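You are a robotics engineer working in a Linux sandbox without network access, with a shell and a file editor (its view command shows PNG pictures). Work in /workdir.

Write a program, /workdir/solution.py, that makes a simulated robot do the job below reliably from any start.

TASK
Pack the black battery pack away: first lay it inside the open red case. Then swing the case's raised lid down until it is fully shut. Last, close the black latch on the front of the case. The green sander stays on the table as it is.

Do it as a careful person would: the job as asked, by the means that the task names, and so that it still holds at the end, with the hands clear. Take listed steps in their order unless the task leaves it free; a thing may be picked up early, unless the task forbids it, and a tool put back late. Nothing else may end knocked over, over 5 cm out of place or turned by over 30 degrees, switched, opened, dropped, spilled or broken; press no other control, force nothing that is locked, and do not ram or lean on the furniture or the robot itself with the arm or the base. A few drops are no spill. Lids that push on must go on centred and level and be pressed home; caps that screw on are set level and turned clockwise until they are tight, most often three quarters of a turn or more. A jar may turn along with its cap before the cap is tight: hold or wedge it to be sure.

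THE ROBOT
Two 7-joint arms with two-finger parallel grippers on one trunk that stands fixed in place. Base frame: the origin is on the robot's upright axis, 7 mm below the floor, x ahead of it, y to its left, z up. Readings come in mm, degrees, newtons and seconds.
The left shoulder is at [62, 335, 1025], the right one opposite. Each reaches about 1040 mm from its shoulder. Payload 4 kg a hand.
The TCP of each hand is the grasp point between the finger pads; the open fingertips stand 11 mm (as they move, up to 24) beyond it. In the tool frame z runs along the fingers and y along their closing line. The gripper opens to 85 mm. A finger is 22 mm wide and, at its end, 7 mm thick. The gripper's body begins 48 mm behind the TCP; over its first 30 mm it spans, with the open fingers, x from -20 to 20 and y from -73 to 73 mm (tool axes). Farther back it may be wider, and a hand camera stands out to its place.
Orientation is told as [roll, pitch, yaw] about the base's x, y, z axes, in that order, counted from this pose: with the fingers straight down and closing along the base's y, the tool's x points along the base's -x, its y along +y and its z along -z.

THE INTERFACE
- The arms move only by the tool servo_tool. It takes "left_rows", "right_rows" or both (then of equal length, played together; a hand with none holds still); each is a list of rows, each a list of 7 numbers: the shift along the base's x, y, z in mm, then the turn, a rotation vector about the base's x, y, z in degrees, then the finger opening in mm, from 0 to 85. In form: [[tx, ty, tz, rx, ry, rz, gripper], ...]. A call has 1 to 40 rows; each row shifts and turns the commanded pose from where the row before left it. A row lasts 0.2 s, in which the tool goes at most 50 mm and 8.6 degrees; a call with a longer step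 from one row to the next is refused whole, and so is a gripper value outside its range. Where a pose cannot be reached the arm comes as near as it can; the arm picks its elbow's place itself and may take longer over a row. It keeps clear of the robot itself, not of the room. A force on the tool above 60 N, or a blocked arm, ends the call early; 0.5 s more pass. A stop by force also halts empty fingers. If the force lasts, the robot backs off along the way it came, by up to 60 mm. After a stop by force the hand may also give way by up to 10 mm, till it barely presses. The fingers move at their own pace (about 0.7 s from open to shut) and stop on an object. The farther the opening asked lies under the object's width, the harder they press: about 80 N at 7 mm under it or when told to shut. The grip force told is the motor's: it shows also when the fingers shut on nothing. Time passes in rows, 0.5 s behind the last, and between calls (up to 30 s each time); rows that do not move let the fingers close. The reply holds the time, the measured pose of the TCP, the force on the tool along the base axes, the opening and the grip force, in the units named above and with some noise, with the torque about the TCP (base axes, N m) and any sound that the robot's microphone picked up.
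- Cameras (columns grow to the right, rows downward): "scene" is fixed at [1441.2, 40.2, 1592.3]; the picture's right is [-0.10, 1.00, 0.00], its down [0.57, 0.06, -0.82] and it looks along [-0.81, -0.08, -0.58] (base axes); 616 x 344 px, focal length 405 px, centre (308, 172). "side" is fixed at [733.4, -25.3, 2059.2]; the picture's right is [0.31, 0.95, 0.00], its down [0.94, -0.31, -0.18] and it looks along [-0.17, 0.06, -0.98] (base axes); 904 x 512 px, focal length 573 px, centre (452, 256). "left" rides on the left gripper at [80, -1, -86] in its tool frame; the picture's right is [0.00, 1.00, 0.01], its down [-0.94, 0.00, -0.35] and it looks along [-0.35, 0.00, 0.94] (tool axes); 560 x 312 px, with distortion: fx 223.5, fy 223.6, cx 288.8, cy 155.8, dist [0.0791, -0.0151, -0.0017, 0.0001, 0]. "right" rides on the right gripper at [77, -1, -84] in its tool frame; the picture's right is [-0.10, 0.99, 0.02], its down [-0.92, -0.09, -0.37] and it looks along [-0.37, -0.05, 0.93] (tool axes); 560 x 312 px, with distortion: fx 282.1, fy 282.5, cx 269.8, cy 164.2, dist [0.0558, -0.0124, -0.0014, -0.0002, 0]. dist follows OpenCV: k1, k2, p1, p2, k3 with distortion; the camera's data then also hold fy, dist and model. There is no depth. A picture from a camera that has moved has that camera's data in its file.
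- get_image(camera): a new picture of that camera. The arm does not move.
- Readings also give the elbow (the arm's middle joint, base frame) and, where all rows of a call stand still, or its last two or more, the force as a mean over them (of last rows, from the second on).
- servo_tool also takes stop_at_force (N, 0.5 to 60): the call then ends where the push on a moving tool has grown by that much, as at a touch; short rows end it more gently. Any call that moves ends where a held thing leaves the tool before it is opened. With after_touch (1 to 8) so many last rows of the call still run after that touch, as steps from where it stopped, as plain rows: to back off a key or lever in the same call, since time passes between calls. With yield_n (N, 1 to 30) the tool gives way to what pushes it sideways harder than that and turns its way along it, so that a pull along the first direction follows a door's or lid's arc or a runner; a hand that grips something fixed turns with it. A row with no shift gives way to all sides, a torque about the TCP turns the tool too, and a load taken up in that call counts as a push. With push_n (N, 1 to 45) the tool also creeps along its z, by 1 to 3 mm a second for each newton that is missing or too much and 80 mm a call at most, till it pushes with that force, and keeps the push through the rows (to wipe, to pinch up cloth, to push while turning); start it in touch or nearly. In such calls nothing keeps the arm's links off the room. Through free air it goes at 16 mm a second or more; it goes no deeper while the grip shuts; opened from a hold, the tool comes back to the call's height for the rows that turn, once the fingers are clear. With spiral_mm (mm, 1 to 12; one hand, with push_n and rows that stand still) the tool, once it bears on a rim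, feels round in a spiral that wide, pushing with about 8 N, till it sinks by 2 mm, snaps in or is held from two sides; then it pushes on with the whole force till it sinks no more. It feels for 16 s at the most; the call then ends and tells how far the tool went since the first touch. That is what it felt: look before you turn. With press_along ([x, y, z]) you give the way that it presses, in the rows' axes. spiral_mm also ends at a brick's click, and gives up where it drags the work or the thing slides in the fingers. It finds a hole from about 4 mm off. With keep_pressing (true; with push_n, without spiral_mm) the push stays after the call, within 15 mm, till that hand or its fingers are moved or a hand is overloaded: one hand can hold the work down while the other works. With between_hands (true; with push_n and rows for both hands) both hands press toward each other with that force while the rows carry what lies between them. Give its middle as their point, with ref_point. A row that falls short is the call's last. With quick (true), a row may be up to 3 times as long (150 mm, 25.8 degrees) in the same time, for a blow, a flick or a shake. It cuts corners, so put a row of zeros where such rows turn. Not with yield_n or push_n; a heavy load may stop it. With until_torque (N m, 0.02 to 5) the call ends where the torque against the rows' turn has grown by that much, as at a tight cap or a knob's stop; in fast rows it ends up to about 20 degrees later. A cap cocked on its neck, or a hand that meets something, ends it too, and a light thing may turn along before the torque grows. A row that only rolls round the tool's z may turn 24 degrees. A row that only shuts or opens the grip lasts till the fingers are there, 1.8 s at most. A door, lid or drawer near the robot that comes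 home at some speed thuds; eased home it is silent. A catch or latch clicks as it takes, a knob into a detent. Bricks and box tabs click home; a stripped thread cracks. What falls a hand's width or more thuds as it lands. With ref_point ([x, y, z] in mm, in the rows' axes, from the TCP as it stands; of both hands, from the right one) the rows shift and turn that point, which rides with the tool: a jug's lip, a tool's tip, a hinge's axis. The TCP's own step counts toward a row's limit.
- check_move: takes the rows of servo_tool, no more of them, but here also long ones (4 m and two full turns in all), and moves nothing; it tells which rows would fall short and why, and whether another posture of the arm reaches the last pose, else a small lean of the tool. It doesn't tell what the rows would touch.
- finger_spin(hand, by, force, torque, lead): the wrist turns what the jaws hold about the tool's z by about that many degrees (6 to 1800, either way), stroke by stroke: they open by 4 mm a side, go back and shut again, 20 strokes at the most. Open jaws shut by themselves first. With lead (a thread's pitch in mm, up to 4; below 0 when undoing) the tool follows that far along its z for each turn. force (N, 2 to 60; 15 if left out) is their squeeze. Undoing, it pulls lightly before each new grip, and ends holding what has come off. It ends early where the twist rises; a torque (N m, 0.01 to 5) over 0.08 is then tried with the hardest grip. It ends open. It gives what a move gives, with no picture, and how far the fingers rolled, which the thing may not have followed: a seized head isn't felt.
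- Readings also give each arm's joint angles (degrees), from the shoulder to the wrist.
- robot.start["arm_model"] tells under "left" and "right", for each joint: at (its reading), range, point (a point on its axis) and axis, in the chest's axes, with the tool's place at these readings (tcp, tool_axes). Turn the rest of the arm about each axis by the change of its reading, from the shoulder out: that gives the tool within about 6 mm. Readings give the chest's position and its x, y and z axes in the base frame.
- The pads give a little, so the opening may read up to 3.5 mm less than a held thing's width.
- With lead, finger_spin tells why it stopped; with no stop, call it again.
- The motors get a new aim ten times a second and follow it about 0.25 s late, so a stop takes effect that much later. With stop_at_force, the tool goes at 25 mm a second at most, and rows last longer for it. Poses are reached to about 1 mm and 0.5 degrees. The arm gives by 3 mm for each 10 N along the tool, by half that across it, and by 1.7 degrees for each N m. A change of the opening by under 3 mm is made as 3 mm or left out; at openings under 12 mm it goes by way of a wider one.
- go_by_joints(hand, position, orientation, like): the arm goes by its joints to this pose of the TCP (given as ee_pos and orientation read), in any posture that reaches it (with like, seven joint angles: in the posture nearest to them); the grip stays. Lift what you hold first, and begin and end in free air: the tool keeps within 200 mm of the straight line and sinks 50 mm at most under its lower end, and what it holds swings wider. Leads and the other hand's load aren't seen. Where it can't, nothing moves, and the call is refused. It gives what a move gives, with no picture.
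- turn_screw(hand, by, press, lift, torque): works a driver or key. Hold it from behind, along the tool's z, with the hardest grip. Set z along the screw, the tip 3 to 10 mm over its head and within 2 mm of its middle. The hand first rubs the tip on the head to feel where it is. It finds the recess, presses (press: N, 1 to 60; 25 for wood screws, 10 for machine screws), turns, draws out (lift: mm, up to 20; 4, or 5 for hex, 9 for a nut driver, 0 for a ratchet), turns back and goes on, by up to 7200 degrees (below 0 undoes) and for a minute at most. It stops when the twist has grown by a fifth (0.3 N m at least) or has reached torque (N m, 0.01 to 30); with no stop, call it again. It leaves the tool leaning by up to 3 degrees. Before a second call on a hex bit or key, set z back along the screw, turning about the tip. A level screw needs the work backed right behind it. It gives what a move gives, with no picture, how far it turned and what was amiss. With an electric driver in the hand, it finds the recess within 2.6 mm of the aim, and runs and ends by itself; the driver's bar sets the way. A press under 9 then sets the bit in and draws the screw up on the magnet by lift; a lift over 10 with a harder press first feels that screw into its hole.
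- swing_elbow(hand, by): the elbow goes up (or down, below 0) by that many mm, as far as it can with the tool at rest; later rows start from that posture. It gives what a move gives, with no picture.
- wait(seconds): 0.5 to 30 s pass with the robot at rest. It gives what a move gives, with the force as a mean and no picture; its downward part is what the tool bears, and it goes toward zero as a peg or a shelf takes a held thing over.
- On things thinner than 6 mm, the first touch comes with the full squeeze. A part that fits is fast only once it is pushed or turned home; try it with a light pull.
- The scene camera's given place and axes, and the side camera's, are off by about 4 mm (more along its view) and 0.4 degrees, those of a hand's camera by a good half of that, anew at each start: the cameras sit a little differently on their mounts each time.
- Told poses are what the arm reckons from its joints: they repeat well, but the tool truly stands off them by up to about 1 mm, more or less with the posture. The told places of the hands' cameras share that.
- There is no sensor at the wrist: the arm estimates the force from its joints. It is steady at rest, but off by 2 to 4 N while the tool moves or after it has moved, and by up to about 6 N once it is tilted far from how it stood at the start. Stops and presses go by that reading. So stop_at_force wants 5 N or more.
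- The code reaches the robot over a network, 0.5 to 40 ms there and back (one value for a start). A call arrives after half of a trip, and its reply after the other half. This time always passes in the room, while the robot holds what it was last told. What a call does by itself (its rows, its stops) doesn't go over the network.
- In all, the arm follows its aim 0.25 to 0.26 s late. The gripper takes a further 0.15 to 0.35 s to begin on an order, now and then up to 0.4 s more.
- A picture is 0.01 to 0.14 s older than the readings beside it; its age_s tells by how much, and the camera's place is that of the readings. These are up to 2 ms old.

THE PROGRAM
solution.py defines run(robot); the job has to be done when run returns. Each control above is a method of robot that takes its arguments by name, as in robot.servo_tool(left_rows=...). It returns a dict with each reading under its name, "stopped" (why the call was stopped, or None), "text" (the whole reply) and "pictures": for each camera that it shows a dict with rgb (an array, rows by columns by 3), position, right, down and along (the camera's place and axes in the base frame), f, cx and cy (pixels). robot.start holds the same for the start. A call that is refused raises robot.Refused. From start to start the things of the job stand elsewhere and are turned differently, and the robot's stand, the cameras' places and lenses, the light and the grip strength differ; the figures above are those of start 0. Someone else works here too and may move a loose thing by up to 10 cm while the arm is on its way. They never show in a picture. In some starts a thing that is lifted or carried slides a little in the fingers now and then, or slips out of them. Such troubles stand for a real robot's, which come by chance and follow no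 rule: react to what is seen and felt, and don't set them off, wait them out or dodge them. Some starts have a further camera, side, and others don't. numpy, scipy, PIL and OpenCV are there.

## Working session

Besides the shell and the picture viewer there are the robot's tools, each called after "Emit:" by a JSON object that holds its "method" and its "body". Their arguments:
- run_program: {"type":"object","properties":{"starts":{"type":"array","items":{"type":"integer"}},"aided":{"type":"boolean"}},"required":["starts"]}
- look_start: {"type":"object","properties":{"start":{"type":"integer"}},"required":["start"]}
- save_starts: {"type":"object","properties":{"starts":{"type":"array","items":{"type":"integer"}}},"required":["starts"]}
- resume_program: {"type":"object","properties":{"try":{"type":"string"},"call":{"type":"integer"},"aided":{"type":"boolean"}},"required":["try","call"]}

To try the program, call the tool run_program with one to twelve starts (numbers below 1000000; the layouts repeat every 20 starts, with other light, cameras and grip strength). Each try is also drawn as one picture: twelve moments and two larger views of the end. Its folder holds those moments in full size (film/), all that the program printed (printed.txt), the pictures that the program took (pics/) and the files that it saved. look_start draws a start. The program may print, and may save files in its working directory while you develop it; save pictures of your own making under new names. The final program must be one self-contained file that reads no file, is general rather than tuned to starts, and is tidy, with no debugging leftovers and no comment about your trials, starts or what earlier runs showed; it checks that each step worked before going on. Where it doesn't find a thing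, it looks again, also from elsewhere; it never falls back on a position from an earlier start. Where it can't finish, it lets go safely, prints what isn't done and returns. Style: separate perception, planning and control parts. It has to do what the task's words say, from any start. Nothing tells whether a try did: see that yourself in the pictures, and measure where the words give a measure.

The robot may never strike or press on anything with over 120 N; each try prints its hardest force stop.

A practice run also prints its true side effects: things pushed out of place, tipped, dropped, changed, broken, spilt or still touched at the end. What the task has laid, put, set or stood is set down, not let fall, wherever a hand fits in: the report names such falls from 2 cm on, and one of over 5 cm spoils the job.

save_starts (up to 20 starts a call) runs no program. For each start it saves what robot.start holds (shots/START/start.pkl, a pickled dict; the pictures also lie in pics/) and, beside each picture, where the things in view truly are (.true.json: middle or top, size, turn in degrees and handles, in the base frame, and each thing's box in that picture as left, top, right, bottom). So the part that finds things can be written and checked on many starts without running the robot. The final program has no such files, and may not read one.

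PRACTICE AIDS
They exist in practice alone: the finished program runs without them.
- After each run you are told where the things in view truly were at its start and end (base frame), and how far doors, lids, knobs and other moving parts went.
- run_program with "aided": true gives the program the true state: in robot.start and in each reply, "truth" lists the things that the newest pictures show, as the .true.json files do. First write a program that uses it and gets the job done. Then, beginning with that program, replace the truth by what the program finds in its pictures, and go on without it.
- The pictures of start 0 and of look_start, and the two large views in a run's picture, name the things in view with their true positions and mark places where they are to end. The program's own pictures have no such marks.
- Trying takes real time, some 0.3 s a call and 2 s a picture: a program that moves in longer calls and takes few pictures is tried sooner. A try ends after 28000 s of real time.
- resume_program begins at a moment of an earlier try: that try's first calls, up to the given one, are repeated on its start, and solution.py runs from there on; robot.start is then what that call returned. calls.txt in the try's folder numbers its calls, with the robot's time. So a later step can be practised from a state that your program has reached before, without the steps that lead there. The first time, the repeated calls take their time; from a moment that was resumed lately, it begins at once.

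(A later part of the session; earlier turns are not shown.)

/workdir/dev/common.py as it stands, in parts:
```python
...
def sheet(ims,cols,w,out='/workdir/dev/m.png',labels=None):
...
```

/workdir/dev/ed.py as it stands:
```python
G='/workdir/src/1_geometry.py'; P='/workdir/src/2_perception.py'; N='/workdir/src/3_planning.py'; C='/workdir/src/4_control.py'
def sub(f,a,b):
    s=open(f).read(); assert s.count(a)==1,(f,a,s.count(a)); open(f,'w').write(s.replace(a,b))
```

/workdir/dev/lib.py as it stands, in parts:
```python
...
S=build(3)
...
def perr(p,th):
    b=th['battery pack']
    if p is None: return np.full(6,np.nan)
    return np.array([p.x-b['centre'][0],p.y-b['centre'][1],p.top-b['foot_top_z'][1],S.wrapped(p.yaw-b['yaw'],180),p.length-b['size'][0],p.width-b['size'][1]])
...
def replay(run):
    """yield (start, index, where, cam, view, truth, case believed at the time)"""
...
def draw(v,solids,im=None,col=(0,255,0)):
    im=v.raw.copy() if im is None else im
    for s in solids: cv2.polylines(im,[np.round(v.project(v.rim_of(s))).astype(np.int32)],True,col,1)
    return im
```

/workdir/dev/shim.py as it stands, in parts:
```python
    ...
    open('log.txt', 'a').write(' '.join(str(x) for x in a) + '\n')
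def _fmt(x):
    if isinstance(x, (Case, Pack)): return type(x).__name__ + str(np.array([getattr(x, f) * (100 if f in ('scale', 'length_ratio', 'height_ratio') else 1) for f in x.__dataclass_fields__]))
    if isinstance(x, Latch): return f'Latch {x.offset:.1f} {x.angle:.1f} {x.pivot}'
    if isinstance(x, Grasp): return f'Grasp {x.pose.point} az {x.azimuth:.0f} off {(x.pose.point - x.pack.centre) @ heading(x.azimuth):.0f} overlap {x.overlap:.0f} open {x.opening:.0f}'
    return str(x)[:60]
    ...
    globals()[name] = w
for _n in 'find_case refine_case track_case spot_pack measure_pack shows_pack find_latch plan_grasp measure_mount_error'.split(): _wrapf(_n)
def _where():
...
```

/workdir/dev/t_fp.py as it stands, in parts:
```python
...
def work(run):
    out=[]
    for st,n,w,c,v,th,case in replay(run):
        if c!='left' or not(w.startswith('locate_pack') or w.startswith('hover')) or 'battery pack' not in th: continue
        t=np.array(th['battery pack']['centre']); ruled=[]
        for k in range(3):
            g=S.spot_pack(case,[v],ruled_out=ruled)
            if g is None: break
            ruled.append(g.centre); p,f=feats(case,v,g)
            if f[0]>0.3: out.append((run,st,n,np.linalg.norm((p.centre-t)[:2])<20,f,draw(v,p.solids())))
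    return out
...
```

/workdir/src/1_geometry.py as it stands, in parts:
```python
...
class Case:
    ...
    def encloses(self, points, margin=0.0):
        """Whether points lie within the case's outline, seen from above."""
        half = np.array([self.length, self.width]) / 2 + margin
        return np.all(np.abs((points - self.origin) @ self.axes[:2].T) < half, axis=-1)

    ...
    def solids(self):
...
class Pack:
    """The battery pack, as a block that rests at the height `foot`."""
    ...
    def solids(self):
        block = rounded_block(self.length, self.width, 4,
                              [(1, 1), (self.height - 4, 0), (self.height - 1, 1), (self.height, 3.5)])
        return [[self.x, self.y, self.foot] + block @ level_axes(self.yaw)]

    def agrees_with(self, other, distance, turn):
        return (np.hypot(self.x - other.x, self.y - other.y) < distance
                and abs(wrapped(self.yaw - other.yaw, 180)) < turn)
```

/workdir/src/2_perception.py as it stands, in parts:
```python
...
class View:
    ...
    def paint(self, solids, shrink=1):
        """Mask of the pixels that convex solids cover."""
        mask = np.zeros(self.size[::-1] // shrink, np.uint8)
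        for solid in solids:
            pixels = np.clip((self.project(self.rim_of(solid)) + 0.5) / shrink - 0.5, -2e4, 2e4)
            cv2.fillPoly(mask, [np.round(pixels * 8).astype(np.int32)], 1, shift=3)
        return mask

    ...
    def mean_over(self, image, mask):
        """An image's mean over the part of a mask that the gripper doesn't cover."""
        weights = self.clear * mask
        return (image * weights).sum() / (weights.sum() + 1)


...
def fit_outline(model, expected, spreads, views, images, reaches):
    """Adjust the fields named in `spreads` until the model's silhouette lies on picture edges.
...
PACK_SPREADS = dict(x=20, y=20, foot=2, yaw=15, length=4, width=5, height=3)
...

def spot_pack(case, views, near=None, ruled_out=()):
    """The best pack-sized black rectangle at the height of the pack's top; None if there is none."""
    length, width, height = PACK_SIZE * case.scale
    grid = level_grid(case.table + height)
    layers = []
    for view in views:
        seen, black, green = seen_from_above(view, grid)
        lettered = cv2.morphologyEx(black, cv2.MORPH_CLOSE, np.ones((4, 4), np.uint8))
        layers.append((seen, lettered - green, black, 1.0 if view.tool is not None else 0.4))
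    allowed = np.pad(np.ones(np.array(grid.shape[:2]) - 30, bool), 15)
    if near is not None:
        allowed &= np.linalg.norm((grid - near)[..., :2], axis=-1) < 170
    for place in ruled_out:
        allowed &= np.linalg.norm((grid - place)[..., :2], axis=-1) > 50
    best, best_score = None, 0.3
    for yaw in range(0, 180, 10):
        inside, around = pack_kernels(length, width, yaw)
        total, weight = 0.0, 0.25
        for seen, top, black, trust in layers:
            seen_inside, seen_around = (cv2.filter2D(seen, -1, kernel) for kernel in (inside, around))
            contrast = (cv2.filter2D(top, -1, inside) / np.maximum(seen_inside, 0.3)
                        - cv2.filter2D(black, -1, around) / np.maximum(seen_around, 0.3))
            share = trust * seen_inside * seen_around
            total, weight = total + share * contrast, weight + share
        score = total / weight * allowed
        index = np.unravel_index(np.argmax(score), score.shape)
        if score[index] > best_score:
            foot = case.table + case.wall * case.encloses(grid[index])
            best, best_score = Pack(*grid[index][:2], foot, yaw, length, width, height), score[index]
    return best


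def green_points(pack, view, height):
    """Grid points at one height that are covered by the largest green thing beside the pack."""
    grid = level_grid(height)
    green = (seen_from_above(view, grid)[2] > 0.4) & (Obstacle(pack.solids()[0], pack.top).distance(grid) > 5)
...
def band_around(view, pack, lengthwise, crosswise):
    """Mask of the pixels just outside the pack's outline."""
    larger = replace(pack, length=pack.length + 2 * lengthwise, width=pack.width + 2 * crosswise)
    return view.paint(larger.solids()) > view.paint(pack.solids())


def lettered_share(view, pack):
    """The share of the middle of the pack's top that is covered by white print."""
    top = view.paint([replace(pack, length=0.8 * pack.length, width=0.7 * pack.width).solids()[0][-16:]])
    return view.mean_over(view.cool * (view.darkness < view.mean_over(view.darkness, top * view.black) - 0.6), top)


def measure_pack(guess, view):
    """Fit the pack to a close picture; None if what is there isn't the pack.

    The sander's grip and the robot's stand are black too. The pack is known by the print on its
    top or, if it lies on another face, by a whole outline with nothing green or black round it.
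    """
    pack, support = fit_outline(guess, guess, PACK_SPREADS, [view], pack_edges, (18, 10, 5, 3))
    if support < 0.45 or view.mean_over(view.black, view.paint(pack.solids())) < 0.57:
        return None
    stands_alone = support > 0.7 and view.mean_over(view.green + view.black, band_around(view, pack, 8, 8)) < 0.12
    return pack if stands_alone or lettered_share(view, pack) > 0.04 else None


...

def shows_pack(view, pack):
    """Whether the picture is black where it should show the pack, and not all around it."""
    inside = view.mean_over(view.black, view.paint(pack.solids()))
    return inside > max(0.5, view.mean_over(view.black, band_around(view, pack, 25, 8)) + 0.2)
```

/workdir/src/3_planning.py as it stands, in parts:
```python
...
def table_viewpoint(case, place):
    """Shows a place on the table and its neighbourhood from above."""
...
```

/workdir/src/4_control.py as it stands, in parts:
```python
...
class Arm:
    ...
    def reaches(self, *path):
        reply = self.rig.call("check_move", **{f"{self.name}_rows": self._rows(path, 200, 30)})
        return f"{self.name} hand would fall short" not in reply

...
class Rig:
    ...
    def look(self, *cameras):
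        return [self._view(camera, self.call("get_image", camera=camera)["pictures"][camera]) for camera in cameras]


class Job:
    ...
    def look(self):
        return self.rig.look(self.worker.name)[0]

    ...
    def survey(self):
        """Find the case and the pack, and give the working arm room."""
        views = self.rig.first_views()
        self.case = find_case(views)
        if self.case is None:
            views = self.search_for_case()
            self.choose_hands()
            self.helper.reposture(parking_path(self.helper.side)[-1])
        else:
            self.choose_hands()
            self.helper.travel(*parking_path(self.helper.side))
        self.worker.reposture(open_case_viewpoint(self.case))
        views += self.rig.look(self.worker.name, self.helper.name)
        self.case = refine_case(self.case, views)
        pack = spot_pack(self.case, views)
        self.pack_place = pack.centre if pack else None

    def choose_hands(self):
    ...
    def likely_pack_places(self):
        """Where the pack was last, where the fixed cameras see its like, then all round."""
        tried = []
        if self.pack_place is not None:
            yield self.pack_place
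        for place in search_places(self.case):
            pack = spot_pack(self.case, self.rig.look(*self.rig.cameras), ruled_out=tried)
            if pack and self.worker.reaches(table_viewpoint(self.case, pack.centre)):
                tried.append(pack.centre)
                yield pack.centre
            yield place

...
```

View /workdir/dev/m.png

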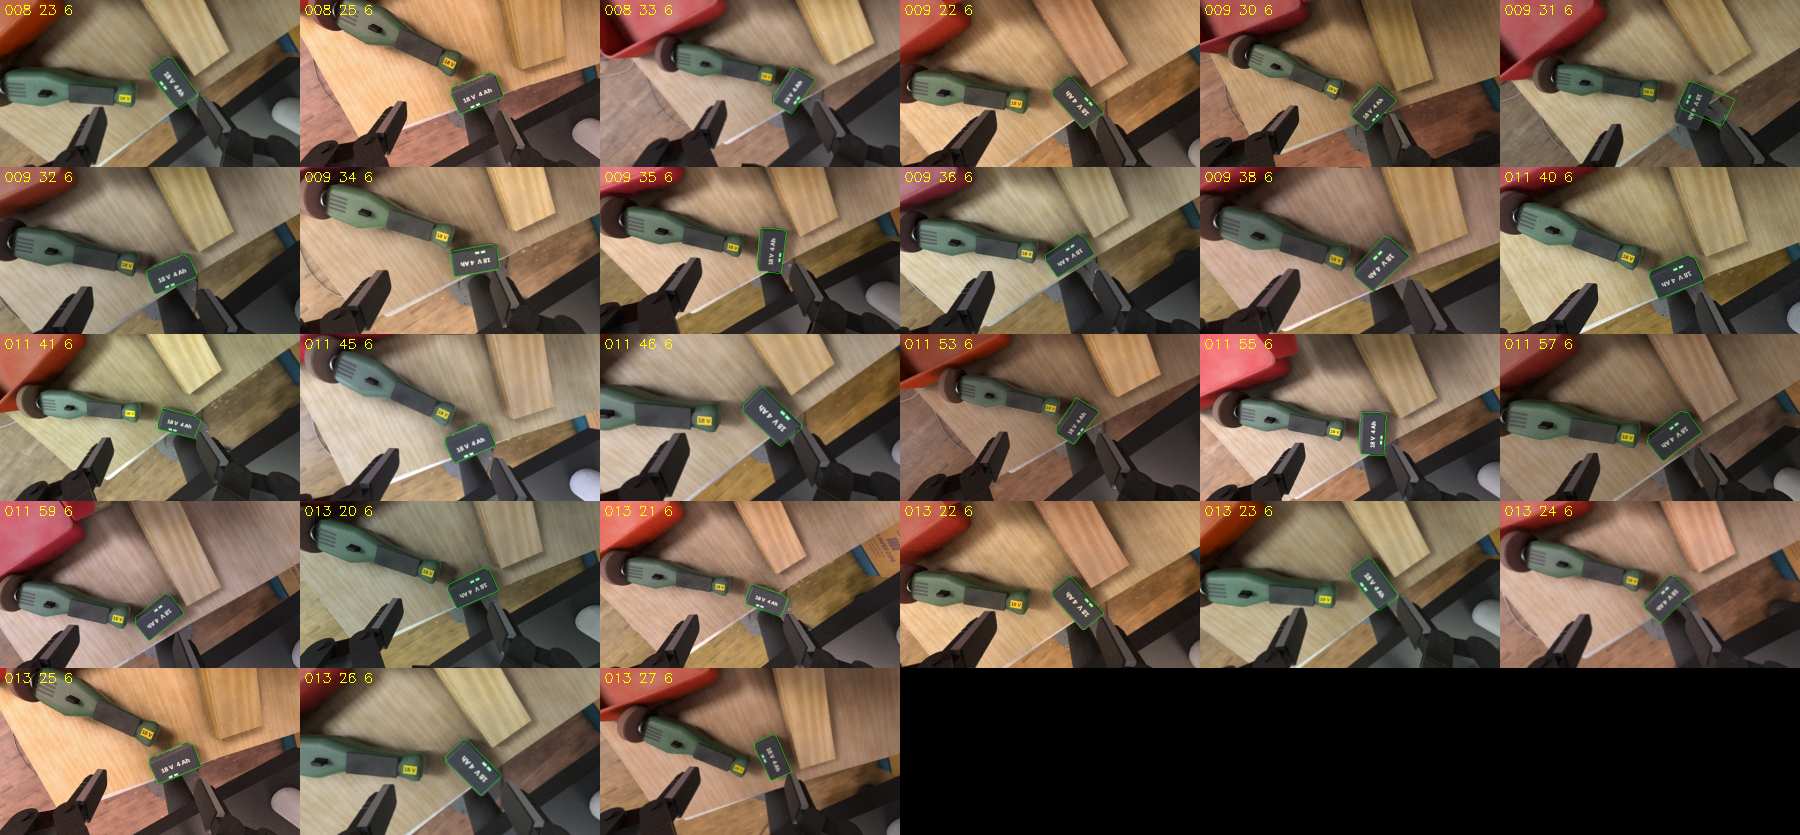

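```bash
cd /workdir/dev; python - <<'E'
from ed import *
sub(P,'''def spot_pack(case, views, near=None, ruled_out=()):
    """The best pack-sized black rectangle at the height of the pack's top; None if there is none."""
''','''def spot_packs(case, views, near=None, ruled_out=()):
    """Pack-sized black rectangles at the height of the pack's top, the likeliest first."""
''')
sub(P,'''    best, best_score = None, 0.3
''','''    scores = {}
''')
sub(P,'''        if score[index] > best_score:
            foot = case.table + case.wall * case.encloses(grid[index])
            best, best_score = Pack(*grid[index][:2], foot, yaw, length, width, height), score[index]
    return best
''','''        foot = case.table + case.wall * case.encloses(grid[index])
        scores[Pack(*grid[index][:2], foot, yaw, length, width, height)] = score[index]
    packs = []
    for pack in sorted(scores, key=scores.get, reverse=True):
        if scores[pack] > 0.3 and not any(pack.agrees_with(other, distance=25, turn=25) for other in packs):
            packs.append(pack)
    return packs
''')
s=open(P).read(); a=s.index('def measure_pack'); b=s.index('def shows_pack')
s=s[:a]+'''def is_pack(view, pack, support):
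    """Whether a fitted block, with that share of its outline found, is the pack.

    The sander's grip and the robot's stand are black too. The pack is known by the print on its
    top or, if it lies on another face, by a whole outline with nothing green or black round it.
    """
    if support < 0.45 or view.mean_over(view.black, view.paint(pack.solids())) < 0.57:
        return False
    stands_alone = support > 0.7 and view.mean_over(view.green + view.black, band_around(view, pack, 8, 8)) < 0.12
    return stands_alone or lettered_share(view, pack) > 0.04


def find_pack_near(case, view, place):
    """The pack, measured in a close picture of the given place; None if it isn't there."""
    fits = [fit_outline(guess, guess, PACK_SPREADS, [view], pack_edges, (18, 10, 5, 3))
            for guess in spot_packs(case, [view], near=place)[:4]]
    supports = {pack: support for pack, support in fits if is_pack(view, pack, support)}
    return max(supports, key=supports.get, default=None)


'''+s[b:]
open(P,'w').write(s)
sub(C,'''        pack = spot_pack(self.case, views)
        self.pack_place = pack.centre if pack else None
''','''        self.pack_place = next((pack.centre for pack in spot_packs(self.case, views)), None)
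''')
sub(C,'''            pack = spot_pack(self.case, self.rig.look(*self.rig.cameras), ruled_out=tried)
            if pack and self.worker.reaches(table_viewpoint(self.case, pack.centre)):
                tried.append(pack.centre)
                yield pack.centre
''','''            for pack in spot_packs(self.case, self.rig.look(*self.rig.cameras), ruled_out=tried)[:1]:
                tried.append(pack.centre)
                if self.worker.reaches(table_viewpoint(self.case, pack.centre)):
                    yield pack.centre
''')
sub(C,'where the fixed cameras see its like','where the cameras see its like')
sub('/workdir/dev/shim.py','spot_pack measure_pack','spot_packs find_pack_near')
sub('/workdir/dev/shim.py','def _fmt(x):\n','def _fmt(x):\n    if isinstance(x, list): return f"{len(x)} " + _fmt(x[0] if x else None)\n')
E
cat > t_all.py <<'E'
from lib import *
from multiprocessing import Pool
def work(run):
    out=[]
    for st,n,w,c,v,th,case in replay(run):
        if c!='left' or not(w.startswith('locate_pack') or w.startswith('hover')): continue
        t=time.process_time(); p=S.find_pack_near(case,v,None); t=time.process_time()-t
        out.append((run,st,n,t,perr(p,th) if 'battery pack' in th else None,draw(v,p.solids() if p else []),p))
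    return out
R=sum(Pool(4).map(work,sys.argv[1:]),[])
print(len(R),'time',np.mean([r[3] for r in R]))
E=np.array([r[4] for r in R if r[4] is not None]); print(np.nanpercentile(np.abs(E),[50,90,99],axis=0))
B=[r for r in R if r[6] is None or (r[4] is not None and (np.hypot(*r[4][:2])>4.5 or abs(r[4][3])>3)) or r[:3]==('009',31,6)]
for r in B: print(r[:3],r[4])
sheet([r[5] for r in B],6,300,labels=[r[:3] for r in B])
E
OMP_NUM_THREADS=1 python t_all.py 008 009 011 012 013
```

```text
146 time 0.37109906865753434
[[ 1.1  0.8  3.5  0.4  1.3  1.7]
 [ 2.4  2.   7.6  0.9  3.2  4.9]
 [10.2  4.2 19.7 23.3  5.7 14.1]]
('009', 31, 6) None
('012', 39, 18) [ 2.7  1.  -2.8 -8.5  0.8 -3.1]
('012', 39, 23) [nan nan nan nan nan nan]
('012', 39, 28) [ 9.1  5.5 -2.6 16.4  0.3  0.6]
('012', 46, 18) [nan nan nan nan nan nan]
('012', 46, 23) [nan nan nan nan nan nan]
('012', 46, 28) [nan nan nan nan nan nan]
('013', 20, 11) [nan nan nan nan nan nan]
('013', 20, 16) [nan nan nan nan nan nan]
('013', 21, 11) [nan nan nan nan nan nan]
('013', 21, 16) [nan nan nan nan nan nan]
('013', 21, 17) [nan nan nan nan nan nan]
('013', 21, 18) [nan nan nan nan nan nan]
('013', 21, 19) [nan nan nan nan nan nan]
('013', 21, 20) [nan nan nan nan nan nan]
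('013', 21, 21) [ 15.6   2.7 -48.9 -57.1  -2.2  -6.5]
('013', 26, 12) [nan nan nan nan nan nan]
('013', 26, 13) [nan nan nan nan nan nan]
('013', 26, 14) [nan nan nan nan nan nan]
('013', 26, 15) [nan nan nan nan nan nan]
('013', 26, 16) [nan nan nan nan nan nan]
('013', 26, 18) [nan nan nan nan nan nan]
('013', 26, 20) [nan nan nan nan nan nan]
('013', 26, 22) [nan nan nan nan nan nan]
('013', 26, 23) [nan nan nan nan nan nan]
('013', 26, 24) [nan nan nan nan nan nan]
('013', 26, 25) [nan nan nan nan nan nan]
('013', 26, 26) [nan nan nan nan nan nan]
('013', 26, 27) [nan nan nan nan nan nan]
('013', 26, 28) [nan nan nan nan nan nan]
```

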